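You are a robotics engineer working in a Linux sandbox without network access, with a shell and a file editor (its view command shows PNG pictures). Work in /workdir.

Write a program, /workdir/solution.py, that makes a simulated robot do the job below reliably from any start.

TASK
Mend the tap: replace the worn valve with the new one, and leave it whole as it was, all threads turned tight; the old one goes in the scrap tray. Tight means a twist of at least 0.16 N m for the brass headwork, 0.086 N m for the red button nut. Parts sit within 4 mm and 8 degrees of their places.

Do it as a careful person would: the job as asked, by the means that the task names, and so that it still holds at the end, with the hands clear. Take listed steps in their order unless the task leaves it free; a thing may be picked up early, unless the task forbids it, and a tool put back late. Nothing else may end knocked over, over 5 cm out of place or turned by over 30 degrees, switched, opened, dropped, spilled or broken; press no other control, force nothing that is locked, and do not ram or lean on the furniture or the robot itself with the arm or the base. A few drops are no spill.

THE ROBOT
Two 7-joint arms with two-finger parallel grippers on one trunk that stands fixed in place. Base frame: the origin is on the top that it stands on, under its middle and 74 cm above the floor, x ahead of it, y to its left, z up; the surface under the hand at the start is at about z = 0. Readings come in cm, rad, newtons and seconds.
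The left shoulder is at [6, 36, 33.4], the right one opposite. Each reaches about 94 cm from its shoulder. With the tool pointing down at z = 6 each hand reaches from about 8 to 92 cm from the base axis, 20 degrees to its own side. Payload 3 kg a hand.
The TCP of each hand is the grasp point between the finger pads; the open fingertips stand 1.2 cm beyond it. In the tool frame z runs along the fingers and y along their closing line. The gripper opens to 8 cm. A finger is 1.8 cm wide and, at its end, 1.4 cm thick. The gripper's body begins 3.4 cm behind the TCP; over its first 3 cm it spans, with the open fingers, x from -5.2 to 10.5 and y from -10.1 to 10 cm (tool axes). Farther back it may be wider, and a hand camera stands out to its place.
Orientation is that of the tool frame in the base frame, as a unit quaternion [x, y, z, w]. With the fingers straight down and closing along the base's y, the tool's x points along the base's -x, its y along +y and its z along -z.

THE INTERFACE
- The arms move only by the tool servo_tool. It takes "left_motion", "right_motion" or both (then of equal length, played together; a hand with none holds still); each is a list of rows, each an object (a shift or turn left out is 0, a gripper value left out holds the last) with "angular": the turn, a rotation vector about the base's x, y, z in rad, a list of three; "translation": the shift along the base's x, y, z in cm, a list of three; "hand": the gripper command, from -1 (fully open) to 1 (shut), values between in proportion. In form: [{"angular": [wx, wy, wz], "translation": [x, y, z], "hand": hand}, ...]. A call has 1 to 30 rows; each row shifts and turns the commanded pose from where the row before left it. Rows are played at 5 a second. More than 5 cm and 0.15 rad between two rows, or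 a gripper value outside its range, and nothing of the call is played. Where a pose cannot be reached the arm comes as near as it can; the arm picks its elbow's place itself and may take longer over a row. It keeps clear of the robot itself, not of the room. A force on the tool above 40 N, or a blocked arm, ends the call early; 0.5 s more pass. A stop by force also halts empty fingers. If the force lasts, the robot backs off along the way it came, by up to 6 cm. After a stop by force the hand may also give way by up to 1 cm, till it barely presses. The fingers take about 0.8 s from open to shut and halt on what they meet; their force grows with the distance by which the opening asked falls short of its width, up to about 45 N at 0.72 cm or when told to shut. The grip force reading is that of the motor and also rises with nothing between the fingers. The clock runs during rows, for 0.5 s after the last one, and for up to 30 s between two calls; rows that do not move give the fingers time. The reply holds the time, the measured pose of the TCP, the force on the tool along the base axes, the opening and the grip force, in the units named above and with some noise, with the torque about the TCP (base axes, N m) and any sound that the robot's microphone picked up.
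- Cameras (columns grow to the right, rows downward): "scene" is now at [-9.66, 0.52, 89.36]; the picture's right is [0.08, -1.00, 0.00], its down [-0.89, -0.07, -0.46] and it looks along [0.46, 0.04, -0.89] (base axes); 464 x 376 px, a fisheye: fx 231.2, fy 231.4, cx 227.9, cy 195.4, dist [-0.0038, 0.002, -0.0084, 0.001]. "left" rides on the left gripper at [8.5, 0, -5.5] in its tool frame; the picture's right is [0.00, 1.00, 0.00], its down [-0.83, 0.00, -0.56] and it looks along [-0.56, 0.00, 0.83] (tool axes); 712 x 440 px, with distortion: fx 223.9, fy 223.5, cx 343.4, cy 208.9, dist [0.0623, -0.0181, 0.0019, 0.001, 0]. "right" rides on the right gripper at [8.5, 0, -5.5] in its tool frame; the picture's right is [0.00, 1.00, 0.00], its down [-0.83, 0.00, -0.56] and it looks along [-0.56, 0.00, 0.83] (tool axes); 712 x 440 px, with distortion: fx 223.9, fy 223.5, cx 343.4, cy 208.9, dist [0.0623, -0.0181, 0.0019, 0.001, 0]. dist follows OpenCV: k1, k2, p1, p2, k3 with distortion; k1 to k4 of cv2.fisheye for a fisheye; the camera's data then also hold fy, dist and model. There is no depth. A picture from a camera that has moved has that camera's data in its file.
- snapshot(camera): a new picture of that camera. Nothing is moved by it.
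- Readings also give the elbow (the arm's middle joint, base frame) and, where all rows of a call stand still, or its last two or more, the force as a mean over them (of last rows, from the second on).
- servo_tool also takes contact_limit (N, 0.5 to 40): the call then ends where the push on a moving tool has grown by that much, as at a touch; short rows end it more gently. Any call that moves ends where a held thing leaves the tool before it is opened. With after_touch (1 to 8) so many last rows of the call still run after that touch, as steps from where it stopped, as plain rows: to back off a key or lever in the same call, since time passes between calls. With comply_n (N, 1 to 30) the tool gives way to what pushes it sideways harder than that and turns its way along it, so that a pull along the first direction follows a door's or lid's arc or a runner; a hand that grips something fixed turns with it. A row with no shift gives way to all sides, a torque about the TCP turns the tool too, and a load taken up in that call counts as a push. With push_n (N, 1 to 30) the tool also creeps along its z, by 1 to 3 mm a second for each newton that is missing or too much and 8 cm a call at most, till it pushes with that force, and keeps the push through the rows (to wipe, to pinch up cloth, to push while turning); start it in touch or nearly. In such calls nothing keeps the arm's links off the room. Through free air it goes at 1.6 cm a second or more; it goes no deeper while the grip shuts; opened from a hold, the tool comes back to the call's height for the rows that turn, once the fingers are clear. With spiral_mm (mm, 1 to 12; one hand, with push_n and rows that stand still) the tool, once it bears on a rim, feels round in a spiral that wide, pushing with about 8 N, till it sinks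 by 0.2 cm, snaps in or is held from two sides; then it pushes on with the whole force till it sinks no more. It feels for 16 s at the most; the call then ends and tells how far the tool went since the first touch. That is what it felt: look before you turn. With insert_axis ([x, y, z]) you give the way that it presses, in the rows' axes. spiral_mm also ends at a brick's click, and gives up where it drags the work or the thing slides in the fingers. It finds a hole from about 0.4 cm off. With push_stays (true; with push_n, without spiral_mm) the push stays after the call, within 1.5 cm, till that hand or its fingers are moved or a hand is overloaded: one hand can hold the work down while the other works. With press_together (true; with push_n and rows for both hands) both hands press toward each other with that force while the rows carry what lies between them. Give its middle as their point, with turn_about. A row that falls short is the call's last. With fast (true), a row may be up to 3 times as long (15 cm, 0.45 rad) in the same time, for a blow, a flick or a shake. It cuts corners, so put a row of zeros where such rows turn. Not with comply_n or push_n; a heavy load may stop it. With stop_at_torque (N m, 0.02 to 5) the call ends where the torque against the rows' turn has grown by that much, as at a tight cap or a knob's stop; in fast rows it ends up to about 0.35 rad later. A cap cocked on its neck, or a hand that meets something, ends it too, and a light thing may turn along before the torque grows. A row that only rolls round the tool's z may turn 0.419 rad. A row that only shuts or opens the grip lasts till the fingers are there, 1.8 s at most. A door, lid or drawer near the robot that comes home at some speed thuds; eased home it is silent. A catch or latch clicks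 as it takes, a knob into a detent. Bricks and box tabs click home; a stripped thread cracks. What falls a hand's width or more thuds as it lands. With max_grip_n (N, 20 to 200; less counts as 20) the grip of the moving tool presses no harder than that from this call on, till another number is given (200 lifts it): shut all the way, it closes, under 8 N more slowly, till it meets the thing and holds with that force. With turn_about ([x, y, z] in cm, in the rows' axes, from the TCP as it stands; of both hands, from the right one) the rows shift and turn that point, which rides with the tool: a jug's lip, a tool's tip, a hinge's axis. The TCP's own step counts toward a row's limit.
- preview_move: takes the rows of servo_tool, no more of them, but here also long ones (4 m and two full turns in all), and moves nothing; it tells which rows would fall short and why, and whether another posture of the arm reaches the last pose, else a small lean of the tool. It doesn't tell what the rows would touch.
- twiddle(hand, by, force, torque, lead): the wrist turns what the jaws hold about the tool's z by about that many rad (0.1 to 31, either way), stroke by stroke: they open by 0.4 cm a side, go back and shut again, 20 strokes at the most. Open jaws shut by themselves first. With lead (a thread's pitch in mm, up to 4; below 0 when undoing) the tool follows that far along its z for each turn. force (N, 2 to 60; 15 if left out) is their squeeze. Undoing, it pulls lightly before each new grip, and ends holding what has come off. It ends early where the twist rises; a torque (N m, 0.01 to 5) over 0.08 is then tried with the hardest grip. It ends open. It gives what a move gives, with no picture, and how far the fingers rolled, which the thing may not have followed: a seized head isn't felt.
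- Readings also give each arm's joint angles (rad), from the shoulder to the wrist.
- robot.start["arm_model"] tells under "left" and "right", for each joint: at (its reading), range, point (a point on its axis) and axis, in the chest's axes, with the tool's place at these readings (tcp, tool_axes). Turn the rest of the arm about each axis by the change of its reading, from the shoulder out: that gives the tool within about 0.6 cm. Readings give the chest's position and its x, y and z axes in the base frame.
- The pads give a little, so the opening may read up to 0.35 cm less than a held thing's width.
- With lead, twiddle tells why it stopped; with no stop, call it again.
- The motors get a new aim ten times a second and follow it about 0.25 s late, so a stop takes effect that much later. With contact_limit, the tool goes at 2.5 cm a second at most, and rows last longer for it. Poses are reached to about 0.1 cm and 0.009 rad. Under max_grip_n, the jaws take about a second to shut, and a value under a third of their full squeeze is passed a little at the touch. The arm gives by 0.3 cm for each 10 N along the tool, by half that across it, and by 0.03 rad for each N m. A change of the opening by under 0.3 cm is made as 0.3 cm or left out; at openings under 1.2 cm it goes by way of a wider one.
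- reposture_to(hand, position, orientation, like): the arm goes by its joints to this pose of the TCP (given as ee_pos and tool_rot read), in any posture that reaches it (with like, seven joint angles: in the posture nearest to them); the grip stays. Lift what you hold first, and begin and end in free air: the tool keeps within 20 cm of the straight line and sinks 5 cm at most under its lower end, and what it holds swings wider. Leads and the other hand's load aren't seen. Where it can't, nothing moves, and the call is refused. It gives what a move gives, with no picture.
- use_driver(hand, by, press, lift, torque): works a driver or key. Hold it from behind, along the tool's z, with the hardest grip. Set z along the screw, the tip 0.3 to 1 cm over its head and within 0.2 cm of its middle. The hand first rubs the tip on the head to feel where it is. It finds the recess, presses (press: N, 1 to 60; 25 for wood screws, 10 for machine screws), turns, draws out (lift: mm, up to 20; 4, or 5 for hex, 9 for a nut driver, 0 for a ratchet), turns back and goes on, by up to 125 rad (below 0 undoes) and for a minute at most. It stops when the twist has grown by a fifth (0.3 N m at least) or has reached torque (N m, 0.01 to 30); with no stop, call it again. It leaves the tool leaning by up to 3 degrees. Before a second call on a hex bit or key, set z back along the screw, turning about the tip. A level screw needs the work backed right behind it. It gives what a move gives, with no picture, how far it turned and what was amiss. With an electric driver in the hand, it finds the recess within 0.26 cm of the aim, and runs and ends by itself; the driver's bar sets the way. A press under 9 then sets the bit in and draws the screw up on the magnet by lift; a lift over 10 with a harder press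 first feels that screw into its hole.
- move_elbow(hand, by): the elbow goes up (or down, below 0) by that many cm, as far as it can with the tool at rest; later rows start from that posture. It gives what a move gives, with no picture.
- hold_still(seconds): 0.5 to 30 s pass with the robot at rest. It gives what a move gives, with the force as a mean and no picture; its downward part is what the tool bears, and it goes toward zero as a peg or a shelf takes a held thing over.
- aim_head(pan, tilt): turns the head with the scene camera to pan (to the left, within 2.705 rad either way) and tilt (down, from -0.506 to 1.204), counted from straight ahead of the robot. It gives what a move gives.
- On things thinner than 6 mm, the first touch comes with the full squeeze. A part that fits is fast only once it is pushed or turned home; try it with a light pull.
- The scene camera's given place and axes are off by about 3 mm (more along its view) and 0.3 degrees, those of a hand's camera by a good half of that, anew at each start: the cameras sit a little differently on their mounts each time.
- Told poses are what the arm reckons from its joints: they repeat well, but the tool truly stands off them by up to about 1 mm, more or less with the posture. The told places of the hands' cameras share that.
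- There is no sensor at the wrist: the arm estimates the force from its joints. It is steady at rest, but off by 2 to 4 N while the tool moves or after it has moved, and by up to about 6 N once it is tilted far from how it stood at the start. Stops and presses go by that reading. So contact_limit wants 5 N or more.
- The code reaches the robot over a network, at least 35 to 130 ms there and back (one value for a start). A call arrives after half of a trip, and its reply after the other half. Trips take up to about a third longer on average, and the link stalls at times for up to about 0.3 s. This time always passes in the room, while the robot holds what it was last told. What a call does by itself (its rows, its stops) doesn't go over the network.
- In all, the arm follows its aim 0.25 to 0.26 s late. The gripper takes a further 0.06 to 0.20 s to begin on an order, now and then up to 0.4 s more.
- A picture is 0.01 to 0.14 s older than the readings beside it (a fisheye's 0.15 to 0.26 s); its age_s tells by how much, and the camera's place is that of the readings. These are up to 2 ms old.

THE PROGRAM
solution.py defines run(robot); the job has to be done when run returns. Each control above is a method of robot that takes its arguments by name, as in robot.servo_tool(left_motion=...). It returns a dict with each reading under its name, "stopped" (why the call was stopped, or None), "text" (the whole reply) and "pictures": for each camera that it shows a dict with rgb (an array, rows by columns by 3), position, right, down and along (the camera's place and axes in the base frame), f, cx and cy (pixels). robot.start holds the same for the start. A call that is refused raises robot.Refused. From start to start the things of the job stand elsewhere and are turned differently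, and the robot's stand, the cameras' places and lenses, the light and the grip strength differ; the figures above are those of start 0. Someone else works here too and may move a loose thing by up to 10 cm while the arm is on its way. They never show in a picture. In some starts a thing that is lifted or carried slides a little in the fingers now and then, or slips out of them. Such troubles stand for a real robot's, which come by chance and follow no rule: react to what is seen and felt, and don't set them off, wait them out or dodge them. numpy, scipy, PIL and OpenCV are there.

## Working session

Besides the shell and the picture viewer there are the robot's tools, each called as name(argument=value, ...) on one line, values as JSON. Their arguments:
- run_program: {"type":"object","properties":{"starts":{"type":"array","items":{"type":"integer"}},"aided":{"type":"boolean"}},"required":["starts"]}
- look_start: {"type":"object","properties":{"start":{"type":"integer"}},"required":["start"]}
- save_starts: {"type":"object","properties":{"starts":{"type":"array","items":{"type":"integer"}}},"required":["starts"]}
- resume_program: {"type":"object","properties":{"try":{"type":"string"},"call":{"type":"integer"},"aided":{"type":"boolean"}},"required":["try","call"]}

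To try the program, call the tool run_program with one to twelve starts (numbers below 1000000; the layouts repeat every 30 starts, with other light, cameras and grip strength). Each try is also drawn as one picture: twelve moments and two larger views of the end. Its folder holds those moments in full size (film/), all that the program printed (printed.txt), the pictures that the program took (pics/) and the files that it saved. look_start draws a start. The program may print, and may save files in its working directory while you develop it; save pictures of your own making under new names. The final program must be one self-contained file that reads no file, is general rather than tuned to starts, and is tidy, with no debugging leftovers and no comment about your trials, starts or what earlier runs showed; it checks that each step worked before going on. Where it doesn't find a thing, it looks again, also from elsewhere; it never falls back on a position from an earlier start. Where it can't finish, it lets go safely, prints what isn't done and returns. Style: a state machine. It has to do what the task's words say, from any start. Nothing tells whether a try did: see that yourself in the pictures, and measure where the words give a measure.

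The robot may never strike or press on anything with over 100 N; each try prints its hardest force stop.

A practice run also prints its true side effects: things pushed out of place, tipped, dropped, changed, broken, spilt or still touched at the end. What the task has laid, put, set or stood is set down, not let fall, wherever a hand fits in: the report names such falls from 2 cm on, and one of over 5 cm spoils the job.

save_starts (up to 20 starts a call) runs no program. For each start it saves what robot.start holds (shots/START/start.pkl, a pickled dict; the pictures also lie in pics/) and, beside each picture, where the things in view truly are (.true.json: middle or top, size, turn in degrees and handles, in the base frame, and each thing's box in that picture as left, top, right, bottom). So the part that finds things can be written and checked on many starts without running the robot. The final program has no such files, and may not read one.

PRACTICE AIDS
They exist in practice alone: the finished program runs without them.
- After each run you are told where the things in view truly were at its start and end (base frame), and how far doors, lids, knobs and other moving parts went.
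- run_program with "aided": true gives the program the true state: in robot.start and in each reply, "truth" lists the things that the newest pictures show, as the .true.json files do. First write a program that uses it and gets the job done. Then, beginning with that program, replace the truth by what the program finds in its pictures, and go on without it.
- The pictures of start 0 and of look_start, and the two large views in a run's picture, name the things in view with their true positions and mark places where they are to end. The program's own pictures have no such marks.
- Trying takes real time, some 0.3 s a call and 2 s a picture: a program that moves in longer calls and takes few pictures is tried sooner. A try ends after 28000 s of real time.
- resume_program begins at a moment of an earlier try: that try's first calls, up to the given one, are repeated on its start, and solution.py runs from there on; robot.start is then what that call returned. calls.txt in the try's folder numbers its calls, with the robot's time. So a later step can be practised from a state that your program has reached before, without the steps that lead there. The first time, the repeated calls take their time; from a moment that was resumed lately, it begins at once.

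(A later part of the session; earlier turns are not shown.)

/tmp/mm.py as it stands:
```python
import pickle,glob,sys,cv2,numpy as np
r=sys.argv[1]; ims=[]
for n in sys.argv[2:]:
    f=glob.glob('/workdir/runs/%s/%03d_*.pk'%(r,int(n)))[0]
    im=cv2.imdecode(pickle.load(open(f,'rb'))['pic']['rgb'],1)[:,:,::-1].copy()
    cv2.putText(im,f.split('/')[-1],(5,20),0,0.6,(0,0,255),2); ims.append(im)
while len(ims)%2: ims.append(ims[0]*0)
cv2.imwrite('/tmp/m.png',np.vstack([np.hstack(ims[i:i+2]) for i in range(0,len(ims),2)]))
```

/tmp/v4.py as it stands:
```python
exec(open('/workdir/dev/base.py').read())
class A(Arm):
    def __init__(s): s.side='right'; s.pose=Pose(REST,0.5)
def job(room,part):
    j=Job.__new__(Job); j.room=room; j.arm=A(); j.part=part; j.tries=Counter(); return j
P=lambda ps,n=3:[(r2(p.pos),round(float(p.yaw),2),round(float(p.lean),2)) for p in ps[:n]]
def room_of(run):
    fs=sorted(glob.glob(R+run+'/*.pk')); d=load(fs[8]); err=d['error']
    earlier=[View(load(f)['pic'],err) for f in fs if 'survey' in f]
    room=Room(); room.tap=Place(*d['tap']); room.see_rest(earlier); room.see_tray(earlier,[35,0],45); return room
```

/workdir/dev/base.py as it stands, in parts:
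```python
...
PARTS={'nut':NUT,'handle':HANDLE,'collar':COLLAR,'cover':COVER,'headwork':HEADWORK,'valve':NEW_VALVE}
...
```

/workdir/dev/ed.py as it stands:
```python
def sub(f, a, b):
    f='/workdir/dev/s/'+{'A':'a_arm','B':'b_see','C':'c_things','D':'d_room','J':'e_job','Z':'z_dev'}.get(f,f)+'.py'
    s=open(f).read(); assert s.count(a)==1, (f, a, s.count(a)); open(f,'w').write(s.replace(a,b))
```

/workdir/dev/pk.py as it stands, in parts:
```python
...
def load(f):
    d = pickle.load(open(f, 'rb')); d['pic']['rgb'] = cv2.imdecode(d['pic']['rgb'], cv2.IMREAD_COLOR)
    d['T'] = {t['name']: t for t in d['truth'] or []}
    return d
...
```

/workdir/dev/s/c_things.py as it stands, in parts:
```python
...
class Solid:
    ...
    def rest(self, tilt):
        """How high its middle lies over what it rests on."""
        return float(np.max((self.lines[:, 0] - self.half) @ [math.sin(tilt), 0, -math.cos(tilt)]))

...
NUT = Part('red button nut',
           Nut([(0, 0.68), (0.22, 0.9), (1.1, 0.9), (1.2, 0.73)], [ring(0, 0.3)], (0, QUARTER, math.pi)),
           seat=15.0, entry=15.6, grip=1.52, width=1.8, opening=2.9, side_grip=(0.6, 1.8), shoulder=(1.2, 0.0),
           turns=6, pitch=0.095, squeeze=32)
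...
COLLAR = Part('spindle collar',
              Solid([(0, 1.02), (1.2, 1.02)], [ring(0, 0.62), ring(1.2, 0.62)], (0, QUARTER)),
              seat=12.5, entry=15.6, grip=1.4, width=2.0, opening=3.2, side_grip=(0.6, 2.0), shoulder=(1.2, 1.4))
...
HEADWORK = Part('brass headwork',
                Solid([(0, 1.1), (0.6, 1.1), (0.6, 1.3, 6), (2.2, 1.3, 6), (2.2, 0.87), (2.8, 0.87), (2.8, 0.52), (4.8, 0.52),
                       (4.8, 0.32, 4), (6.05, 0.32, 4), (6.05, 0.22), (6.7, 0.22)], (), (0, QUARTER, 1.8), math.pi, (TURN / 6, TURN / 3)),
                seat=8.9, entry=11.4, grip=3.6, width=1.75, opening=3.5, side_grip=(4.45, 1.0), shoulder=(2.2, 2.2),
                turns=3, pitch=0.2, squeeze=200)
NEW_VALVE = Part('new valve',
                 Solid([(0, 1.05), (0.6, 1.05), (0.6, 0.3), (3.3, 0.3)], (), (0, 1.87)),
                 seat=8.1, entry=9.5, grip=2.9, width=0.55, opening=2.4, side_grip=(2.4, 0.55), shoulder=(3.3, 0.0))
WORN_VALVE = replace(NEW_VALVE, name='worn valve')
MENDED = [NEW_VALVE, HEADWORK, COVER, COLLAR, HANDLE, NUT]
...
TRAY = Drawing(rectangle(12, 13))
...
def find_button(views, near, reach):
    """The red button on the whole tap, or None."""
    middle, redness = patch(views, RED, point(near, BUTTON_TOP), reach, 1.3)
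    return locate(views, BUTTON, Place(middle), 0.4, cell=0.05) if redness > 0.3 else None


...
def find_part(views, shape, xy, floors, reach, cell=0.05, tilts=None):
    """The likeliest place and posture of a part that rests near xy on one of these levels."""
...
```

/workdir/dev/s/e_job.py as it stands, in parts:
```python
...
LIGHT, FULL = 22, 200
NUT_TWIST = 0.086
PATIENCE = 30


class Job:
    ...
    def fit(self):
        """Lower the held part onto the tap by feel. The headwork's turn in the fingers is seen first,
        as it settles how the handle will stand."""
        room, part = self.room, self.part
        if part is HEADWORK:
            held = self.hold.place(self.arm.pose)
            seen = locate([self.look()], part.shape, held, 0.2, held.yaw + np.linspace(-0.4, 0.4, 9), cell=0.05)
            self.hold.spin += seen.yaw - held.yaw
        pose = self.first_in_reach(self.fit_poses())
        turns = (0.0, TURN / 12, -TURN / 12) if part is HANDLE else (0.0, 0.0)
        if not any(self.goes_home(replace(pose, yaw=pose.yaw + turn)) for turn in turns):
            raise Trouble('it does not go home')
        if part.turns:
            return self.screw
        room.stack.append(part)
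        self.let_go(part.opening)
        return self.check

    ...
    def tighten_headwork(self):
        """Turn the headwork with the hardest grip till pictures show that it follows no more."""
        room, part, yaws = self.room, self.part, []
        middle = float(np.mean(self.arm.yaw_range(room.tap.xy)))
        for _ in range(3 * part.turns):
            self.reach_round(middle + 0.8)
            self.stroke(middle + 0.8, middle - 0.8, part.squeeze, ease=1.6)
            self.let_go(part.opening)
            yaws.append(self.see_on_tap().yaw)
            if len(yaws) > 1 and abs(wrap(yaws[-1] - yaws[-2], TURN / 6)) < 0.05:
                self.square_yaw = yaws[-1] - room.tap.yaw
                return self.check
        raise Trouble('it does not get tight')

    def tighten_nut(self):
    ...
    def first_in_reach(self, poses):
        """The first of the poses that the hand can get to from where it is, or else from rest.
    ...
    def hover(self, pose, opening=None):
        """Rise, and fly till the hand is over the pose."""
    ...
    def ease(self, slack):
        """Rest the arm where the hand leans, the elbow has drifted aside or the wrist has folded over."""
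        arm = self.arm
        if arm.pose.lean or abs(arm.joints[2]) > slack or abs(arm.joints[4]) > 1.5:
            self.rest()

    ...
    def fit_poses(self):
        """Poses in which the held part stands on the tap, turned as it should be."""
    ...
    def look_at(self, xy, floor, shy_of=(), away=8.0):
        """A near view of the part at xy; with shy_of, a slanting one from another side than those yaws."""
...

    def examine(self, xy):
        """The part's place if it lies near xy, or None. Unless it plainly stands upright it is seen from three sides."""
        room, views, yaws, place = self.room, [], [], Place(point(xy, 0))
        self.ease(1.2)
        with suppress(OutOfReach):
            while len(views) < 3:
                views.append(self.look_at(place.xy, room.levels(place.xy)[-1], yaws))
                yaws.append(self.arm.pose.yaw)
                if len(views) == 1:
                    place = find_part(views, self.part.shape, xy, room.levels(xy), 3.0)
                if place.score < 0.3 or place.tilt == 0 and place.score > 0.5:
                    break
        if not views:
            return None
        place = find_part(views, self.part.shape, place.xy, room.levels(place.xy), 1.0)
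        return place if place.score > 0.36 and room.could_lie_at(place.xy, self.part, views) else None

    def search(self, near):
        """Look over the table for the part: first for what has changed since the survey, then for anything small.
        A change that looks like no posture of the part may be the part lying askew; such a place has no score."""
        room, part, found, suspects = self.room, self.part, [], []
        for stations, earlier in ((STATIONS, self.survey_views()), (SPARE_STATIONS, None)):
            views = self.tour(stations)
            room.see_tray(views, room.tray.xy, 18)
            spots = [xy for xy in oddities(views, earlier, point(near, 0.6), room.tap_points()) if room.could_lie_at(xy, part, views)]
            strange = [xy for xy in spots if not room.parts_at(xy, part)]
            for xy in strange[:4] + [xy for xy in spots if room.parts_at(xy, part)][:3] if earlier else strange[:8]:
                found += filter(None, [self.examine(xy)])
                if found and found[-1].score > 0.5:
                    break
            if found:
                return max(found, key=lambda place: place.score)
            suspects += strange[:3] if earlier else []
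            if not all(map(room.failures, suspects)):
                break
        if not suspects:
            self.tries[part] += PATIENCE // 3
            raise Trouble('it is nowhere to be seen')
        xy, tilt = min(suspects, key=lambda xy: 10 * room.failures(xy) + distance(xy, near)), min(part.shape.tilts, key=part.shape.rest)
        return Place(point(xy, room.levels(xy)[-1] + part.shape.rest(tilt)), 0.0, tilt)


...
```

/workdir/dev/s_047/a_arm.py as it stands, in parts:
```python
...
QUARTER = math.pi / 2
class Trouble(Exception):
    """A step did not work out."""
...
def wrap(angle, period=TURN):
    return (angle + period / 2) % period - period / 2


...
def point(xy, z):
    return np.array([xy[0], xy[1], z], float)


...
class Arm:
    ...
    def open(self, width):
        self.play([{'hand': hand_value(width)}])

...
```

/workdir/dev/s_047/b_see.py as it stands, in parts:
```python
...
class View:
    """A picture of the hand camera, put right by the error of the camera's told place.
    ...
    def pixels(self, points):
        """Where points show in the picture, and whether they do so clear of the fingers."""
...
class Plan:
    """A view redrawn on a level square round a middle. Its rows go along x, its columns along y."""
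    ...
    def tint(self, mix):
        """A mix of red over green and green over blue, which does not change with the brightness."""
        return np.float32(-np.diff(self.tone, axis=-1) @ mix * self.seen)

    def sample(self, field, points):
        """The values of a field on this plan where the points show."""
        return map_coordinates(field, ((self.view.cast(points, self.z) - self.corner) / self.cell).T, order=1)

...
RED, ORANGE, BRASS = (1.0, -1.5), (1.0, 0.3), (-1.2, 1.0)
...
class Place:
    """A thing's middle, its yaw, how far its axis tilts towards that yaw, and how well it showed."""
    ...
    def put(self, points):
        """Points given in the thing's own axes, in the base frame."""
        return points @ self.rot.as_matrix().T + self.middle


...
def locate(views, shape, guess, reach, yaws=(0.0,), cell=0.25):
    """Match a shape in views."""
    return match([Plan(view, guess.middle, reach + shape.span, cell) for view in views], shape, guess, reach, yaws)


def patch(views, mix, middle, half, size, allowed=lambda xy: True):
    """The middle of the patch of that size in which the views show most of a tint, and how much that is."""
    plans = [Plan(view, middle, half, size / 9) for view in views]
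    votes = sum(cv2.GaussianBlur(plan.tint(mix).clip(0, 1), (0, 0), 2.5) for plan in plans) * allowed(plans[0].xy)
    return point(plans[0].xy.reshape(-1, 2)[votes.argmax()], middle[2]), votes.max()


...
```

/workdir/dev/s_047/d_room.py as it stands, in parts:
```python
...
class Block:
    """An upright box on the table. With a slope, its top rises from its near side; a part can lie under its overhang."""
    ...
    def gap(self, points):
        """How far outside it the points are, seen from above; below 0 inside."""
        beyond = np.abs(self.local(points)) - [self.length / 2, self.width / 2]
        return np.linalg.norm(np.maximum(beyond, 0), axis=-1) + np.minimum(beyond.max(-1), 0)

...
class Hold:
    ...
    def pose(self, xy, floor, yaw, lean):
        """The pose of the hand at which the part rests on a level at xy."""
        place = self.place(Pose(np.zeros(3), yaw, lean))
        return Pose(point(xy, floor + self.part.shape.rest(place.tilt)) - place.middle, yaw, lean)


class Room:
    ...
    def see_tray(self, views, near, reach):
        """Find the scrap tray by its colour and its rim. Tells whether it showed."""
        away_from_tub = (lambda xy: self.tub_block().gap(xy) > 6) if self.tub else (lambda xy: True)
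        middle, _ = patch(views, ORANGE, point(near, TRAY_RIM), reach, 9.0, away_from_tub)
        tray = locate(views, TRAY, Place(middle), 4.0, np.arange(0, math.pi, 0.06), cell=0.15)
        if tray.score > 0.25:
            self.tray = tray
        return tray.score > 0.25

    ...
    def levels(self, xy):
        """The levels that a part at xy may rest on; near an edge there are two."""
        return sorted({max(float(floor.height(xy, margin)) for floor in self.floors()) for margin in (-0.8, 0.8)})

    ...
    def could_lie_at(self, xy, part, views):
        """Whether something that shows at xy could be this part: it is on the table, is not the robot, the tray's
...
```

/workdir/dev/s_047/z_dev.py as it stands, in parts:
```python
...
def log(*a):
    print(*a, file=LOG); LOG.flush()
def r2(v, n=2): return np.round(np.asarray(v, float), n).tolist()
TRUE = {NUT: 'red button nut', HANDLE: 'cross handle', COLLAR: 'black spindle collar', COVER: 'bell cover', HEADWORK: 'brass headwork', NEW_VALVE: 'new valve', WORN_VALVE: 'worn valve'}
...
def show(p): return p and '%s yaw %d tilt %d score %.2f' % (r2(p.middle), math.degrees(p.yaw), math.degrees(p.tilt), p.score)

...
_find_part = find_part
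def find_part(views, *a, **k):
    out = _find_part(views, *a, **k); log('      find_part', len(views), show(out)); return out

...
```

```bash
cd /workdir; cat > /tmp/br3.py <<'E'
exec(open('/tmp/v4.py').read())
seen=set(); res={}
def votes(views,mix,middle,half,size,kind):
    plans=[Plan(view, middle, half, size / 9) for view in views]
    t=sum(p.tint(mix).clip(0,1)**(2 if 'sq' in kind else 1) for p in plans)
    v=cv2.GaussianBlur(t,(0,0),2.5)
    if 'dog' in kind: v=v-cv2.GaussianBlur(t,(0,0),6)
    return v,plans[0].xy
for r in sorted(glob.glob(R+'0[34][0-9]_start*')):
    fs=sorted(glob.glob(r+'/*.pk'))
    if len(fs)<9: continue
    n=int(r.split('start')[-1])
    d=load(fs[8]); d0=load(fs[2])
    if n in seen or not d0['truth'] or 'new valve' not in d0['known']: continue
    seen.add(n)
    K=d0['known']; tap=np.array(K['cross handle']['centre']); tray=np.array(K['scrap tray']['centre']); tub=K['white washing tub']['centre']
    views=[View(load(f)['pic'],np.zeros(8)) for f in fs if 'survey' in f]
    aims=[View(load(f)['pic'],np.zeros(8)) for f in fs if 'aim' in f]
    for kind in ('plain','sq','dog sq'):
        v,xy=votes(views,RED,point([35,5],16.2),35,1.3,kind); far=np.linalg.norm(xy-tap[:2],axis=-1)
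        res.setdefault('button '+kind,[]).append((round(float(v[far<1.5].max()/v[far>3].max()),2),n))
        res.setdefault('button min '+kind,[]).append((round(float(min(votes([w],RED,point(tap,16.2),2.5,1.3,kind)[0].max() for w in aims)),2),n))
        res.setdefault('button min survey '+kind,[]).append((round(float(votes(views[:1],RED,point(tap,16.2),2.5,1.3,kind)[0].max()),2),n))
        v,xy=votes(views,ORANGE,point([35,0],2.5),45,9,kind); v=v*(Block(np.array(tub[:2]),0,24,31,9).gap(xy)>6); far=np.linalg.norm(xy-tray[:2],axis=-1)
        res.setdefault('tray '+kind,[]).append((round(float(v[far<4].max()/v[far>12].max()),2),n))
        res.setdefault('tray -err '+kind,[]).append((-round(float(far.ravel()[v.argmax()]),1),n))
for k,v in sorted(res.items()): print(k,sorted(v)[:5])
E
python3 /tmp/br3.py
```

```text
Traceback (most recent call last):
  File "/tmp/br3.py", line 16, in <module>
    K=d0['known']; tap=np.array(K['cross handle']['centre']); tray=np.array(K['scrap tray']['centre']); tub=K['white washing tub']['centre']
                                                                                                            ~^^^^^^^^^^^^^^^^^^^^^
KeyError: 'white washing tub'
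```

```bash
cd /workdir; sed -i "s/K=d0\['known'\]/K={**load(fs[-1])['known'],**d0['known']}\n    if 'white washing tub' not in K or 'scrap tray' not in K: continue\n    pass/" /tmp/br3.py; python3 /tmp/br3.py
```

```text
button dog sq [(2.17, 25), (2.3, 53), (3.13, 16), (3.89, 139), (4.04, 21)]
button min dog sq [(0.1, 131), (0.11, 134), (0.11, 136), (0.12, 37), (0.12, 43)]
button min plain [(0.33, 131), (0.35, 136), (0.37, 37), (0.37, 43), (0.37, 72)]
button min sq [(0.14, 131), (0.15, 136), (0.16, 72), (0.16, 134), (0.17, 37)]
button min survey dog sq [(0.12, 25), (0.17, 139), (0.18, 19), (0.18, 72), (0.18, 136)]
button min survey plain [(0.38, 25), (0.47, 136), (0.47, 139), (0.49, 19), (0.49, 72)]
button min survey sq [(0.17, 25), (0.25, 136), (0.25, 139), (0.27, 19), (0.27, 72)]
button plain [(1.94, 53), (2.06, 16), (2.29, 25), (3.07, 139), (3.13, 136)]
button sq [(2.49, 25), (2.49, 53), (3.64, 16), (4.51, 139), (4.74, 21)]
tray -err dog sq [(-4.0, 15), (-4.0, 20), (-4.0, 70), (-4.0, 75), (-3.9, 16)]
tray -err plain [(-4.2, 53), (-3.9, 16), (-3.9, 74), (-3.9, 134), (-3.9, 136)]
tray -err sq [(-3.1, 34), (-2.9, 16), (-2.9, 20), (-2.9, 136), (-2.7, 37)]
tray dog sq [(2.17, 61), (2.22, 132), (2.24, 67), (2.28, 64), (2.29, 102)]
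tray plain [(1.36, 134), (1.43, 16), (1.45, 61), (1.46, 64), (1.48, 53)]
tray sq [(2.59, 134), (2.66, 132), (2.7, 61), (2.72, 142), (2.77, 67)]
```

```bash
cd /workdir; python3 - <<'E'
exec(open('/workdir/dev/ed.py').read())
sub('B','plan.tint(mix).clip(0, 1), (0, 0), 2.5)','plan.tint(mix).clip(0, 1) ** 2, (0, 0), 2.5)')
sub('C','if redness > 0.3 else None','if redness > 0.07 else None')
sub('D','tray = locate(views, TRAY, Place(middle), 4.0,','tray = locate(views, TRAY, Place(middle), 5.0,')
E
cat > /tmp/riv.py <<'E'
exec(open('/tmp/v4.py').read())
import collections
runs=sorted(glob.glob(R+'04[78]_start*'))[int(sys.argv[1])::2][:6]
for r in runs:
    done=set()
    for f in sorted(glob.glob(r+'/*find*.pk')):
        d=load(f); name=f.split('_')[-1][:-3]
        if name in done: continue
        T={t['name']:t for t in d['truth']}
        t=T.get(TRUE[name])
        if not t or t['centre'][2]>5: continue
        v=View(d['pic'],d['error']); c=np.array(t['centre'])
        if np.linalg.norm(v.origin-c)>20: continue
        done.add(name)
        fl=0.9 if name=='valve' and c[2]>2.3 else 0.0
        out=[]
        for k,p in PARTS.items():
            pl=find_part([v],p.shape,c[:2],[fl],1.5); out.append('%s %.2f/%d'%(k[:4],pl.score,math.degrees(pl.tilt)))
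        print(name.ljust(9),*out,r[-3:],flush=True)
E
(OMP_NUM_THREADS=1 python3 /tmp/riv.py 0 > /tmp/riv0.txt & OMP_NUM_THREADS=1 python3 /tmp/riv.py 1 > /tmp/riv1.txt; wait); cat /tmp/riv?.txt | sort
```

```text
collar    nut 0.42/180 hand 0.09/0 coll 0.65/0 cove 0.23/115 head 0.28/0 valv 0.45/0 135
collar    nut 0.43/180 hand 0.10/0 coll 0.61/0 cove 0.22/90 head 0.28/0 valv 0.44/0 133
collar    nut 0.43/180 hand 0.13/0 coll 0.74/0 cove 0.19/90 head 0.25/0 valv 0.46/0 130
collar    nut 0.46/180 hand 0.13/0 coll 0.68/0 cove 0.19/115 head 0.30/0 valv 0.50/0 138
collar    nut 0.47/180 hand 0.11/0 coll 0.61/0 cove 0.21/90 head 0.22/0 valv 0.40/0 133
collar    nut 0.47/180 hand 0.13/0 coll 0.77/0 cove 0.25/90 head 0.38/0 valv 0.57/0 131
collar    nut 0.50/180 hand 0.11/0 coll 0.68/0 cove 0.23/115 head 0.29/0 valv 0.41/0 136
collar    nut 0.51/180 hand 0.11/0 coll 0.75/0 cove 0.24/90 head 0.33/0 valv 0.60/0 136
collar    nut 0.52/180 hand 0.15/0 coll 0.77/0 cove 0.18/115 head 0.26/0 valv 0.50/0 137
collar    nut 0.56/180 hand 0.13/0 coll 0.81/0 cove 0.22/90 head 0.46/0 valv 0.66/0 132
collar    nut 0.57/180 hand 0.10/0 coll 0.65/0 cove 0.26/115 head 0.30/0 valv 0.50/0 134
cover     nut 0.47/90 hand 0.33/180 coll 0.51/0 cove 0.80/0 head 0.39/0 valv 0.46/0 133
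cover     nut 0.53/180 hand 0.10/0 coll 0.64/0 cove 0.80/0 head 0.31/0 valv 0.52/0 138
cover     nut 0.53/180 hand 0.30/180 coll 0.66/0 cove 0.76/0 head 0.34/0 valv 0.56/0 136
cover     nut 0.54/180 hand 0.09/0 coll 0.59/0 cove 0.84/0 head 0.29/0 valv 0.46/0 135
cover     nut 0.54/180 hand 0.12/0 coll 0.60/0 cove 0.70/0 head 0.30/0 valv 0.45/0 133
cover     nut 0.54/180 hand 0.14/180 coll 0.55/0 cove 0.76/0 head 0.30/0 valv 0.50/0 131
cover     nut 0.55/180 hand 0.11/0 coll 0.61/0 cove 0.72/0 head 0.34/0 valv 0.57/0 134
cover     nut 0.56/180 hand 0.28/180 coll 0.65/0 cove 0.69/0 head 0.38/0 valv 0.57/0 136
cover     nut 0.57/180 hand 0.10/0 coll 0.59/0 cove 0.83/0 head 0.28/0 valv 0.53/0 132
cover     nut 0.57/180 hand 0.14/0 coll 0.64/0 cove 0.67/0 head 0.36/0 valv 0.52/0 130
cover     nut 0.59/180 hand 0.14/0 coll 0.69/0 cove 0.64/0 head 0.39/0 valv 0.46/0 137
handle    nut 0.33/90 hand 0.71/0 coll 0.44/90 cove 0.22/90 head 0.20/90 valv 0.36/107 133
handle    nut 0.34/90 hand 0.72/0 coll 0.46/90 cove 0.23/90 head 0.21/90 valv 0.38/0 133
handle    nut 0.35/90 hand 0.67/0 coll 0.50/90 cove 0.22/115 head 0.22/90 valv 0.39/107 137
handle    nut 0.36/90 hand 0.68/0 coll 0.17/90 cove 0.23/90 head 0.19/103 valv 0.33/107 136
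handle    nut 0.41/90 hand 0.69/0 coll 0.57/90 cove 0.25/90 head 0.22/90 valv 0.33/107 138
handle    nut 0.53/90 hand 0.69/0 coll 0.58/90 cove 0.24/90 head 0.20/103 valv 0.39/107 136
handle    nut 0.55/90 hand 0.66/0 coll 0.50/90 cove 0.21/90 head 0.18/103 valv 0.31/107 139
handle    nut 0.56/90 hand 0.70/0 coll 0.57/90 cove 0.24/115 head 0.18/103 valv 0.31/107 130
handle    nut 0.58/90 hand 0.70/0 coll 0.53/90 cove 0.27/90 head 0.18/90 valv 0.34/107 134
handle    nut 0.59/90 hand 0.69/0 coll 0.54/90 cove 0.25/90 head 0.20/90 valv 0.32/107 132
handle    nut 0.59/90 hand 0.71/0 coll 0.45/90 cove 0.18/90 head 0.21/90 valv 0.33/107 131
handle    nut 0.60/90 hand 0.71/0 coll 0.47/90 cove 0.23/90 head 0.19/90 valv 0.29/107 135
headwork  nut 0.40/90 hand 0.11/0 coll 0.53/90 cove 0.29/90 head 0.54/0 valv 0.29/0 136
headwork  nut 0.45/90 hand 0.22/180 coll 0.55/90 cove 0.33/0 head 0.57/0 valv 0.55/0 131
headwork  nut 0.48/180 hand 0.09/0 coll 0.49/0 cove 0.25/115 head 0.54/0 valv 0.50/0 133
headwork  nut 0.49/180 hand 0.12/0 coll 0.57/90 cove 0.29/90 head 0.60/0 valv 0.53/0 133
headwork  nut 0.50/180 hand 0.14/0 coll 0.63/0 cove 0.28/115 head 0.67/0 valv 0.54/0 136
headwork  nut 0.51/90 hand 0.17/180 coll 0.53/0 cove 0.31/0 head 0.60/0 valv 0.42/0 137
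headwork  nut 0.52/180 hand 0.10/0 coll 0.55/90 cove 0.26/90 head 0.57/0 valv 0.48/0 134
headwork  nut 0.52/90 hand 0.11/0 coll 0.51/90 cove 0.29/0 head 0.60/0 valv 0.45/0 132
headwork  nut 0.52/90 hand 0.11/0 coll 0.54/0 cove 0.33/90 head 0.55/0 valv 0.50/0 135
headwork  nut 0.53/180 hand 0.10/180 coll 0.56/90 cove 0.29/0 head 0.62/0 valv 0.62/0 130
headwork  nut 0.53/180 hand 0.12/0 coll 0.52/90 cove 0.29/90 head 0.57/0 valv 0.49/0 139
headwork  nut 0.55/90 hand 0.10/180 coll 0.53/0 cove 0.42/0 head 0.63/0 valv 0.52/0 138
nut       nut 0.89/0 hand 0.11/0 coll 0.52/0 cove 0.14/0 head 0.25/0 valv 0.46/0 138
nut       nut 0.98/0 hand 0.12/0 coll 0.47/0 cove 0.15/115 head 0.27/0 valv 0.46/0 137
nut       nut 1.09/0 hand 0.15/0 coll 0.85/0 cove 0.25/90 head 0.42/0 valv 0.63/0 130
nut       nut 1.11/0 hand 0.14/0 coll 0.57/0 cove 0.18/115 head 0.35/0 valv 0.52/0 136
nut       nut 1.12/0 hand 0.12/0 coll 0.71/0 cove 0.23/90 head 0.37/0 valv 0.62/0 132
nut       nut 1.13/0 hand 0.10/0 coll 0.61/0 cove 0.17/115 head 0.37/0 valv 0.49/0 136
nut       nut 1.13/0 hand 0.13/0 coll 0.69/0 cove 0.20/115 head 0.37/0 valv 0.61/0 131
nut       nut 1.14/0 hand 0.10/0 coll 0.65/0 cove 0.17/115 head 0.22/0 valv 0.42/0 134
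nut       nut 1.14/0 hand 0.14/0 coll 0.64/0 cove 0.18/90 head 0.35/0 valv 0.49/0 133
nut       nut 1.14/0 hand 0.14/0 coll 0.84/0 cove 0.27/90 head 0.50/0 valv 0.68/0 135
nut       nut 1.15/0 hand 0.14/0 coll 0.60/0 cove 0.19/115 head 0.38/0 valv 0.48/0 133
valve     nut 0.38/90 hand 0.13/0 coll 0.60/0 cove 0.20/90 head 0.34/0 valv 0.78/0 135
valve     nut 0.38/90 hand 0.14/0 coll 0.58/0 cove 0.15/90 head 0.24/0 valv 0.83/0 133
valve     nut 0.41/180 hand 0.14/0 coll 0.65/0 cove 0.17/90 head 0.33/0 valv 0.79/0 132
valve     nut 0.41/90 hand 0.14/0 coll 0.60/0 cove 0.14/90 head 0.24/0 valv 0.80/0 136
valve     nut 0.42/180 hand 0.12/0 coll 0.59/0 cove 0.20/90 head 0.33/0 valv 0.66/0 137
valve     nut 0.43/180 hand 0.14/0 coll 0.62/0 cove 0.15/115 head 0.26/0 valv 0.83/0 133
valve     nut 0.45/90 hand 0.14/0 coll 0.55/0 cove 0.16/90 head 0.29/0 valv 0.69/0 131
valve     nut 0.46/180 hand 0.13/0 coll 0.62/0 cove 0.16/90 head 0.27/0 valv 0.81/0 136
valve     nut 0.46/180 hand 0.14/0 coll 0.60/0 cove 0.17/115 head 0.20/0 valv 0.58/0 134
valve     nut 0.47/90 hand 0.13/0 coll 0.61/0 cove 0.18/90 head 0.24/0 valv 0.73/0 138
valve     nut 0.49/90 hand 0.14/0 coll 0.59/0 cove 0.21/180 head 0.33/0 valv 0.77/0 139
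valve     nut 0.54/90 hand 0.13/0 coll 0.51/0 cove 0.18/90 head 0.29/0 valv 0.68/0 130
```

```bash
cd /workdir; cat > /tmp/riv2.py <<'E'
exec(open('/tmp/v4.py').read())
cases=[]
for r in sorted(glob.glob(R+'0[34][0-9]_start*')):
    group=[]; done=set()
    for f in sorted(glob.glob(r+'/*find*.pk')):
        name=f.split('_')[-1][:-3]
        if name in done: continue
        try: d=load(f)
        except Exception: continue
        if not d['truth'] or 'error' not in d: continue
        T={t['name']:t for t in d['truth']}
        t=T.get(TRUE[name])
        ok=t and t['centre'][2]<5 and (t.get('tilt') or 0)>30
        if ok:
            v=View(d['pic'],d['error']); c=np.array(t['centre']); ok=np.linalg.norm(v.origin-c)<20 and v.pixels(c)[2]
        if not ok: group=[]; continue
        group.append(v)
        if len(group)==3:
            cases.append((name,group,c,t['tilt'],r)); done.add(name); group=[]
cnt=Counter()
for name,views,c,tilt,r in cases[int(sys.argv[1])::2]:
    cnt[name]+=1
    if cnt[name]>7: continue
    own=PARTS[name]; rest=own.shape.rest(math.radians(tilt)); fl=min((0,0.4,0.9,2.3),key=lambda z:abs(c[2]-rest-z))
    out=[]; t0=time.process_time(); sc={}
    for k,p in PARTS.items():
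        pl=find_part(views,p.shape,c[:2],[fl],1.0); out.append('%s %.2f/%d'%(k[:4],pl.score,math.degrees(pl.tilt))); sc[k]=pl.score
    print(name.ljust(9),tilt,'lead %.2f'%(sc[name]-max(v for k,v in sc.items() if k!=name)),*out,r.split('/')[-1],'%.0fs'%(time.process_time()-t0),flush=True)
E
(OMP_NUM_THREADS=1 python3 /tmp/riv2.py 0 > /tmp/riv0.txt & OMP_NUM_THREADS=1 python3 /tmp/riv2.py 1 > /tmp/riv1.txt; wait); cat /tmp/riv?.txt | sort
```

```text
collar    90 lead 0.22 nut 0.43/90 hand 0.10/0 coll 0.66/90 cove 0.12/0 head 0.12/103 valv 0.35/0 034_start67 5s
collar    90 lead 0.23 nut 0.47/90 hand 0.11/0 coll 0.69/90 cove 0.09/115 head 0.09/103 valv 0.33/0 030_start37 5s
collar    90 lead 0.36 nut 0.36/90 hand 0.10/0 coll 0.71/90 cove 0.12/115 head 0.14/0 valv 0.23/0 033_start65 5s
collar    90 lead 0.38 nut 0.34/180 hand 0.11/0 coll 0.72/90 cove 0.11/90 head 0.11/0 valv 0.35/0 030_start42 5s
cover     117 lead 0.24 nut 0.16/180 hand 0.06/0 coll 0.30/90 cove 0.58/115 head 0.16/0 valv 0.34/107 040_start72 5s
cover     117 lead 0.29 nut 0.24/90 hand 0.08/0 coll 0.25/90 cove 0.54/115 head 0.11/0 valv 0.20/107 040_start73 5s
cover     180 lead 0.29 nut 0.27/180 hand 0.07/0 coll 0.28/90 cove 0.56/180 head 0.16/0 valv 0.24/107 035_start68 5s
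cover     180 lead 0.31 nut 0.27/90 hand 0.07/0 coll 0.26/90 cove 0.58/180 head 0.13/0 valv 0.23/107 034_start69 5s
cover     180 lead 0.33 nut 0.31/180 hand 0.09/0 coll 0.32/0 cove 0.64/180 head 0.17/0 valv 0.28/0 034_start66 5s
cover     180 lead 0.33 nut 0.32/180 hand 0.04/0 coll 0.27/0 cove 0.65/180 head 0.19/0 valv 0.23/0 041_start75 5s
cover     180 lead 0.34 nut 0.31/180 hand 0.07/0 coll 0.30/90 cove 0.65/180 head 0.22/0 valv 0.24/107 040_start64 5s
cover     180 lead 0.37 nut 0.30/180 hand 0.08/0 coll 0.25/0 cove 0.66/180 head 0.13/0 valv 0.23/107 033_start60 5s
cover     180 lead 0.39 nut 0.25/180 hand 0.06/0 coll 0.24/90 cove 0.64/180 head 0.15/0 valv 0.26/107 041_start71 5s
cover     180 lead 0.45 nut 0.27/180 hand 0.06/0 coll 0.27/0 cove 0.73/180 head 0.16/0 valv 0.24/0 030_start38 5s
cover     180 lead 0.47 nut 0.33/90 hand 0.11/180 coll 0.39/0 cove 0.86/180 head 0.27/103 valv 0.37/107 031_start53 5s
handle    180 lead 0.50 nut 0.14/180 hand 0.76/180 coll 0.26/90 cove 0.12/115 head 0.13/103 valv 0.24/107 031_start37 5s
handle    180 lead 0.65 nut 0.23/90 hand 0.89/180 coll 0.24/90 cove 0.14/90 head 0.11/103 valv 0.19/107 048_start142 5s
handle    180 lead 0.65 nut 0.26/90 hand 1.01/180 coll 0.28/90 cove 0.15/90 head 0.13/103 valv 0.36/107 033_start63 5s
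handle    180 lead 0.70 nut 0.22/90 hand 1.00/180 coll 0.30/90 cove 0.18/115 head 0.12/103 valv 0.25/107 030_start38 5s
handle    180 lead 0.72 nut 0.11/180 hand 0.94/180 coll 0.18/90 cove 0.10/180 head 0.14/103 valv 0.23/107 041_start102 5s
handle    180 lead 0.81 nut 0.16/180 hand 1.12/180 coll 0.30/90 cove 0.13/90 head 0.17/90 valv 0.22/107 031_start53 5s
handle    44 lead -0.14 nut 0.27/90 hand 0.13/0 coll 0.20/90 cove 0.17/115 head 0.13/0 valv 0.24/107 031_start42 5s
headwork  103 lead 0.07 nut 0.16/90 hand 0.33/180 coll 0.39/90 cove 0.28/115 head 0.47/103 valv 0.36/107 034_start70 5s
headwork  103 lead 0.10 nut 0.40/90 hand 0.12/0 coll 0.30/90 cove 0.22/115 head 0.49/103 valv 0.29/107 033_start63 5s
headwork  104 lead 0.01 nut 0.46/90 hand 0.11/0 coll 0.35/90 cove 0.25/90 head 0.47/103 valv 0.37/107 034_start68 5s
headwork  104 lead 0.15 nut 0.12/180 hand 0.24/180 coll 0.29/90 cove 0.22/90 head 0.44/103 valv 0.25/107 034_start67 5s
headwork  117 lead -0.19 nut 0.35/90 hand 0.09/0 coll 0.32/90 cove 0.24/90 head 0.16/90 valv 0.25/107 041_start74 5s
headwork  90 lead -0.01 nut 0.41/90 hand 0.45/180 coll 0.37/90 cove 0.25/90 head 0.43/90 valv 0.28/107 030_start31 5s
headwork  90 lead -0.02 nut 0.11/90 hand 0.36/180 coll 0.32/90 cove 0.24/90 head 0.35/90 valv 0.29/107 034_start64 5s
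headwork  90 lead -0.03 nut 0.11/90 hand 0.48/180 coll 0.33/90 cove 0.18/90 head 0.45/90 valv 0.31/107 031_start42 5s
headwork  90 lead -0.09 nut 0.53/90 hand 0.36/180 coll 0.53/90 cove 0.31/90 head 0.44/90 valv 0.30/107 030_start38 5s
headwork  90 lead 0.03 nut 0.06/180 hand 0.05/180 coll 0.15/90 cove 0.12/115 head 0.18/90 valv 0.11/107 030_start47 5s
headwork  90 lead 0.04 nut 0.47/90 hand 0.22/180 coll 0.28/90 cove 0.28/90 head 0.51/90 valv 0.32/107 033_start61 5s
headwork  90 lead 0.08 nut 0.43/90 hand 0.13/0 coll 0.31/90 cove 0.19/90 head 0.51/90 valv 0.33/107 034_start63 5s
headwork  90 lead 0.09 nut 0.18/180 hand 0.39/180 coll 0.34/90 cove 0.27/90 head 0.48/90 valv 0.26/107 033_start64 5s
nut       180 lead 0.13 nut 0.49/180 hand 0.10/0 coll 0.37/0 cove 0.11/90 head 0.13/103 valv 0.29/0 041_start102 5s
nut       87 lead 0.22 nut 0.63/90 hand 0.11/0 coll 0.42/90 cove 0.13/115 head 0.12/0 valv 0.28/0 040_start74 5s
nut       87 lead 0.29 nut 0.66/90 hand 0.10/0 coll 0.38/90 cove 0.17/90 head 0.12/0 valv 0.27/0 041_start74 5s
nut       89 lead 0.37 nut 0.71/90 hand 0.09/0 coll 0.34/90 cove 0.12/115 head 0.10/103 valv 0.23/0 033_start60 5s
nut       90 lead 0.35 nut 0.67/90 hand 0.08/0 coll 0.32/90 cove 0.08/90 head 0.08/103 valv 0.24/0 041_start75 5s
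valve     107 lead -0.05 nut 0.62/90 hand 0.07/0 coll 0.30/0 cove 0.14/90 head 0.13/103 valv 0.57/107 033_start43 5s
valve     107 lead 0.15 nut 0.27/90 hand 0.08/0 coll 0.33/90 cove 0.15/90 head 0.14/103 valv 0.48/107 048_start141 5s
valve     107 lead 0.21 nut 0.37/90 hand 0.07/0 coll 0.34/90 cove 0.14/90 head 0.13/103 valv 0.58/107 031_start53 5s
valve     107 lead 0.21 nut 0.43/90 hand 0.08/180 coll 0.34/90 cove 0.25/90 head 0.13/103 valv 0.64/107 041_start102 5s
valve     107 lead 0.21 nut 0.44/90 hand 0.08/0 coll 0.40/90 cove 0.16/115 head 0.14/103 valv 0.65/107 033_start61 5s
valve     107 lead 0.29 nut 0.16/180 hand 0.09/0 coll 0.32/90 cove 0.17/90 head 0.15/103 valv 0.61/107 032_start21 5s
valve     32 lead -0.01 nut 0.32/90 hand 0.12/0 coll 0.44/0 cove 0.18/90 head 0.15/0 valv 0.42/0 032_start20 5s
```

```bash
cd /workdir; cat > /tmp/col.py <<'E'
exec(open('/tmp/v4.py').read())
res={}
runs=sorted(glob.glob(R+'0[34][0-9]_start*'))
for r in runs[::2]:
    done=Counter()
    for f in sorted(glob.glob(r+'/*find*.pk')):
        try: d=load(f)
        except Exception: continue
        if not d['truth'] or 'error' not in d: continue
        T={t['name']:t for t in d['truth']}
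        v=View(d['pic'],d['error'])
        for name in ('valve','worn','nut','collar'):
            t=T.get(TRUE[name])
            if not t or t['centre'][2]>5: continue
            c=np.array(t['centre']); up=(t.get('tilt') or 0)<10
            if np.linalg.norm(v.origin-c)>17 or not v.pixels(c)[2] or done[name,up]>=2: continue
            done[name,up]+=1
            sh=NEW_VALVE.shape
            fl=min((0,0.4,0.9,2.3),key=lambda z:abs(c[2]-{'valve':sh,'worn':sh,'nut':NUT.shape,'collar':COLLAR.shape}[name].rest(math.radians(t.get('tilt') or 0))-z))
            pl=find_part([v],sh,c[:2],[fl],0.6,tilts=[0.0] if up else [1.87])
            plan=Plan(v,pl.middle,4,0.05)
            pts=pl.put(np.linspace([0,0,0.7],[0,0,3.1],12)-sh.half)
            b=plan.sample(plan.tint(BRASS),pts); rg=plan.sample(plan.tint((1,0)),pts); gb=plan.sample(plan.tint((0,1)),pts)
            bg=np.median(plan.tone[plan.seen],0); 
            res.setdefault((name,up),[]).append((np.median(b),np.median(rg),np.median(gb),np.median(rg)-(bg[0]-bg[1]),np.median(gb)-(bg[1]-bg[2])))
for k,v in sorted(res.items()):
    v=np.array(v); print(k,len(v),*['%s %s'%(n,r2(np.percentile(v[:,i],[0,5,50,95,100]))) for i,n in enumerate(['brass','rg','gb'])])
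E
python3 /tmp/col.py
```

```text
('collar', False) 7 brass [0.0, 0.01, 0.03, 0.06, 0.06] rg [0.01, 0.01, 0.06, 0.1, 0.1] gb [0.04, 0.05, 0.09, 0.14, 0.14]
('collar', True) 44 brass [-0.05, -0.01, 0.04, 0.09, 0.12] rg [-0.08, -0.08, 0.03, 0.06, 0.08] gb [-0.05, -0.04, 0.06, 0.1, 0.14]
('nut', False) 9 brass [-0.17, -0.13, 0.04, 0.1, 0.1] rg [-0.06, -0.06, 0.06, 0.14, 0.14] gb [-0.03, -0.03, 0.07, 0.13, 0.14]
('nut', True) 37 brass [-1.17, -1.14, -0.83, -0.05, 0.08] rg [-0.03, 0.11, 0.8, 1.11, 1.13] gb [-0.01, -0.01, 0.12, 0.23, 0.23]
('valve', False) 6 brass [0.37, 0.38, 0.45, 0.49, 0.5] rg [0.25, 0.25, 0.29, 0.32, 0.33] gb [0.7, 0.72, 0.79, 0.85, 0.86]
('valve', True) 47 brass [0.33, 0.36, 0.44, 0.53, 0.59] rg [0.2, 0.22, 0.29, 0.35, 0.4] gb [0.62, 0.67, 0.77, 0.96, 0.99]
('worn', False) 4 brass [0.39, 0.39, 0.43, 0.51, 0.52] rg [-0.13, -0.13, -0.02, 0.06, 0.07] gb [0.33, 0.34, 0.4, 0.47, 0.48]
('worn', True) 48 brass [0.26, 0.3, 0.38, 0.44, 0.47] rg [-0.05, 0.04, 0.14, 0.25, 0.26] gb [0.41, 0.42, 0.54, 0.63, 0.7]
```

```bash
cd /workdir; cat > /tmp/snap.py <<'E'
exec(open('/tmp/v4.py').read())
rows=[]
for r in sorted(glob.glob(R+'0[34][0-9]_start*')):
    fs=sorted(glob.glob(r+'/*.pk')); seq=[]
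    for f in fs:
        if 'headwork' not in f: continue
        d=load(f)
        if not d['truth']: break
        T={t['name']:t for t in d['truth']}
        if 'brass headwork' not in T: continue
        t=T['brass headwork']; p=d['pic']
        hy=math.degrees(math.atan2(-p['right'][0],p['right'][1]))
        seq.append((f.split('/')[-1][4:8],t['yaw'],hy,t['centre'][2]))
    for a,b in zip(seq,seq[1:]):
        if a[0]=='fit_' and b[0]=='fit_' and a[3]<8 and b[3]>12:
            rows.append((round((a[1]-a[2])%60),round((b[1]-b[2])%60),round(wrap(b[1]-b[2]-a[1]+a[2],180)),r.split('/')[-1]))
        elif a[0]!='fit_' and b[0]=='fit_' and b[3]>12: rows.append((-1,round((b[1]-b[2])%60),0,r.split('/')[-1]))
print([x for x in sorted(rows) if x[0]>=0]); print(sorted(x[1]%30 for x in rows))
E
python3 /tmp/snap.py
```

```text
[(0, 45, -15, '048_start133'), (2, 2, 0, '047_start134'), (3, 3, 0, '047_start137'), (7, 2, -6, '047_start133'), (10, 10, 0, '047_start135'), (15, 15, 0, '047_start130'), (16, 16, 0, '047_start139'), (30, 30, 0, '047_start138'), (32, 32, 0, '047_start133'), (33, 33, 0, '048_start136'), (34, 34, 0, '047_start136'), (36, 36, 0, '047_start132'), (44, 45, 0, '048_start139'), (45, 45, -1, '048_start140'), (45, 45, 0, '046_start120'), (45, 45, 0, '047_start131'), (48, 46, -1, '046_start53'), (53, 60, 6, '047_start133'), (56, 57, 1, '048_start142')]
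[0, 0, 2, 2, 2, 2, 2, 3, 3, 3, 3, 3, 4, 4, 4, 5, 6, 6, 6, 9, 9, 10, 12, 14, 14, 15, 15, 15, 15, 15, 15, 15, 15, 16, 16, 17, 20, 20, 21, 24, 26, 26, 27, 27, 27, 28, 28, 29, 29]
```

```bash
cd /workdir; cat > /tmp/inh.py <<'E'
exec(open('/tmp/v4.py').read())
errs={'low':[],'tap':[]}
rng=np.random.default_rng(0)
for r in sorted(glob.glob(R+'0[34][0-9]_start*')):
    for f in sorted(glob.glob(r+'/*fit_headwork.pk')):
        d=load(f)
        if not d['truth']: break
        T={t['name']:t for t in d['truth']}
        if 'brass headwork' not in T or T['brass headwork'].get('tilt',0)>4: continue
        t=T['brass headwork']; v=View(d['pic'],d['error'])
        yaw=math.radians(t['yaw']); held=Place(np.array(t['centre'])+[*rng.normal(0,0.05,2),0.05],yaw+rng.uniform(-0.28,0.28))
        seen=locate([v],HEADWORK.shape,held,0.2,held.yaw+np.linspace(-0.4,0.4,9),cell=0.05)
        errs['tap' if t['centre'][2]>10 else 'low'].append(round(math.degrees(seen.yaw-yaw)))
for k,v in errs.items(): print(k,sorted(v))
E
python3 /tmp/inh.py; python3 /tmp/mm.py 048_start133 13 14
```

```text
low [-3, -3, -2, -2, -2, -2, -1, -1, -1, -1, 0, 0, 0, 0, 1, 1, 2, 2, 2, 3]
tap [-3, -2, -2, -1, -1, -1, -1, -1, -1, -1, -1, -1, -1, -1, -1, -1, -1, 0, 0, 0, 0, 0, 0, 0, 0, 0, 0, 0, 0, 0, 0, 0, 0, 0, 0, 0, 0, 0, 0, 0, 0, 1, 1, 1, 1, 1, 1, 1, 2, 3]
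```

View /tmp/m.png

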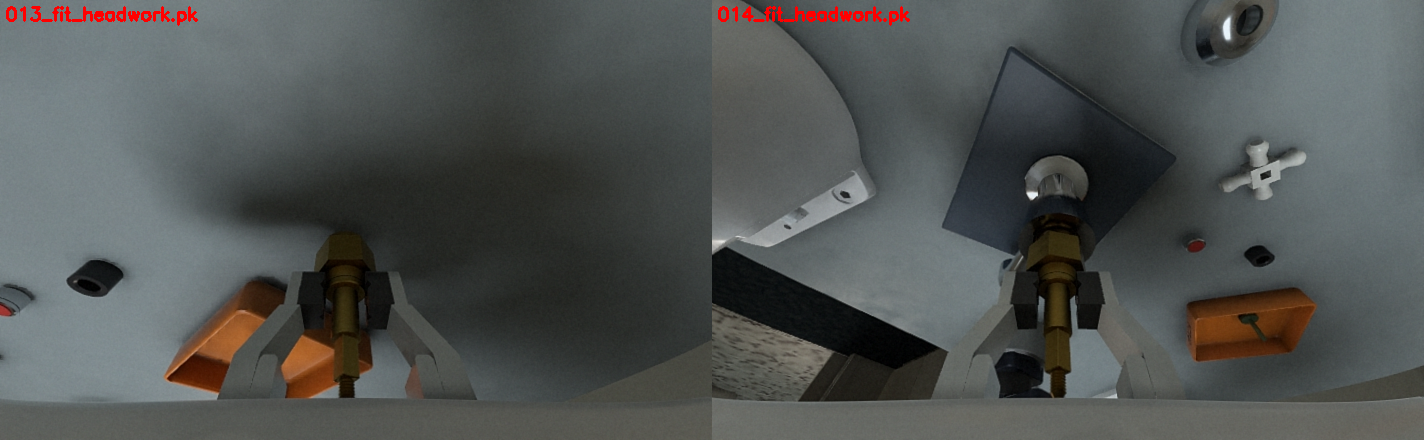

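```bash
cd /workdir; python3 - <<'E'
exec(open('/workdir/dev/ed.py').read())
s=open('/workdir/dev/s/e_job.py').read()
a=s.index('    def examine(self, xy):'); b=s.index('    def search(self, near):')
s=s[:a]+'''    def examine(self, xy):
        """The part's place if it lies near xy, or None. Unless it plainly stands upright it is seen from three sides."""
        room, shape, views, yaws, place = self.room, self.part.shape, [], [], Place(point(xy, 0))
        self.ease(1.2)
        with suppress(OutOfReach):
            while len(views) < 3:
                views.append(self.look_at(place.xy, room.levels(place.xy)[-1], yaws))
                yaws.append(self.arm.pose.yaw)
                if len(views) == 1:
                    for reach in (3.0, 1.0):
                        place = find_part(views, shape, place.xy, room.levels(place.xy), reach)
                    if place.score < 0.3:
                        return None
                    if place.tilt == 0 and place.score > 0.5 and self.convinces(place, views):
                        return place
        if not views:
            return None
        place = find_part(views, shape, place.xy, room.levels(place.xy), 1.0)
        return place if place.score > 0.36 and self.convinces(place, views) else None

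    def convinces(self, place, views):
        """Whether the part can lie where its shape was matched, and no other loose part fits much better there."""
        room = self.room
        rivals = {part.shape for part in (WORN_VALVE, *MENDED) if part not in room.stack} - {self.part.shape}
        return room.could_lie_at(place.xy, self.part, views) and all(
            find_part(views, rival, place.xy, room.levels(place.xy), 1.0).score < place.score + 0.12 for rival in rivals)

'''+s[b:]
open('/workdir/dev/s/e_job.py','w').write(s)
sub('J','''        if part is HEADWORK:
            held = self.hold.place''','''        if part is HEADWORK:
            self.hover(self.first_in_reach(self.fit_poses()))
            held = self.hold.place''')
sub('J','''                self.square_yaw = yaws[-1] - room.tap.yaw
''','''                self.square_yaw = yaws[-1] - room.tap.yaw
                if abs(wrap(self.square_yaw - self.handle_yaw, QUARTER)) > HANDLE_ASKEW and self.tries[part] < PATIENCE / 4:
                    raise Trouble('its square would leave the handle askew')
''')
sub('J','''NUT_TWIST = 0.086
''','''NUT_TWIST = 0.086
HANDLE_ASKEW = 0.11
''')
sub('Z','''    out = _find_part(views, *a, **k); log('      find_part', len(views), show(out)); return out''',
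'''    out = _find_part(views, *a, **k); log('      find_part', [p.name for p in MENDED if p.shape is a[0]][0], len(views), show(out)); return out''')
E
dev/mk2.sh z_dev.py; dev/lg.sh 048_start142 | grep -B3 -A8 TROUBLE | cut -c1-150 | head -70
```

```text
1660 /workdir/solution.py
   first_in_reach [51.15, -11.5, 1.38] yaw 1.30 lean 0.00
 738.6 FIT cross handle
   first_in_reach [23.07, 11.59, 15.08] yaw 1.28 lean 0.00
   TROUBLE in fit : stopped in row 4 (right hand): the held thing left the tool; the commanded pose is now the measured one
 742.0 RECOVER cross handle
 747.2 FIND cross handle
   first_in_reach [43.49, 1.97, 8.65] yaw 1.30 lean 0.00
   first_in_reach [39.21, -6.6, 8.65] yaw 2.87 lean 0.00
   first_in_reach [39.21, -6.6, 8.65] yaw -0.27 lean 0.00
   examine [41.9, -3.8] -> [39.22, -6.58, 0.65] yaw 12 tilt 180 score 0.88 | true [39.2, -6.5, 0.7] yaw -78.0 tilt 180
 763.0 FIND red button nut
   first_in_reach [46.96, -13.01, 8.6] yaw -0.27 lean 0.00
--
   examine [40.2, -24.4] -> [39.29, -21.41, 0.65] yaw 34 tilt 0 score 0.52 | true [39.2, -21.4, 0.7] yaw 125.0 tilt 0
 833.1 PICK cross handle
   first_in_reach [39.29, -21.41, 1.38] yaw -0.18 lean 0.00
   TROUBLE in pick : it is not between the fingers
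 844.5 RECOVER cross handle
 852.3 FIND cross handle
   first_in_reach [45.19, -22.5, 8.65] yaw -0.18 lean 0.00
   examine [39.3, -21.4] -> [40.51, -24.82, 0.65] yaw 27 tilt 180 score 0.53 | true [41.6, -26.6, 0.7] yaw 123.0 tilt 0
 855.6 PICK cross handle
   first_in_reach [40.51, -24.82, 1.6] yaw 2.05 lean 0.50
   TROUBLE in pick : it is not between the fingers
 869.6 RECOVER cross handle
 879.0 FIND cross handle
   first_in_reach [37.73, -19.5, 8.65] yaw 2.05 lean 0.00
   examine [40.5, -24.8] -> [41.72, -26.63, 0.65] yaw 31 tilt 0 score 0.67 | true [41.7, -26.6, 0.7] yaw 122.0 tilt 0
 882.0 PICK cross handle
   first_in_reach [41.72, -26.63, 1.38] yaw 1.34 lean 0.00
 893.1 FIT cross handle
   first_in_reach [23.07, 11.59, 15.08] yaw 1.28 lean 0.00
```

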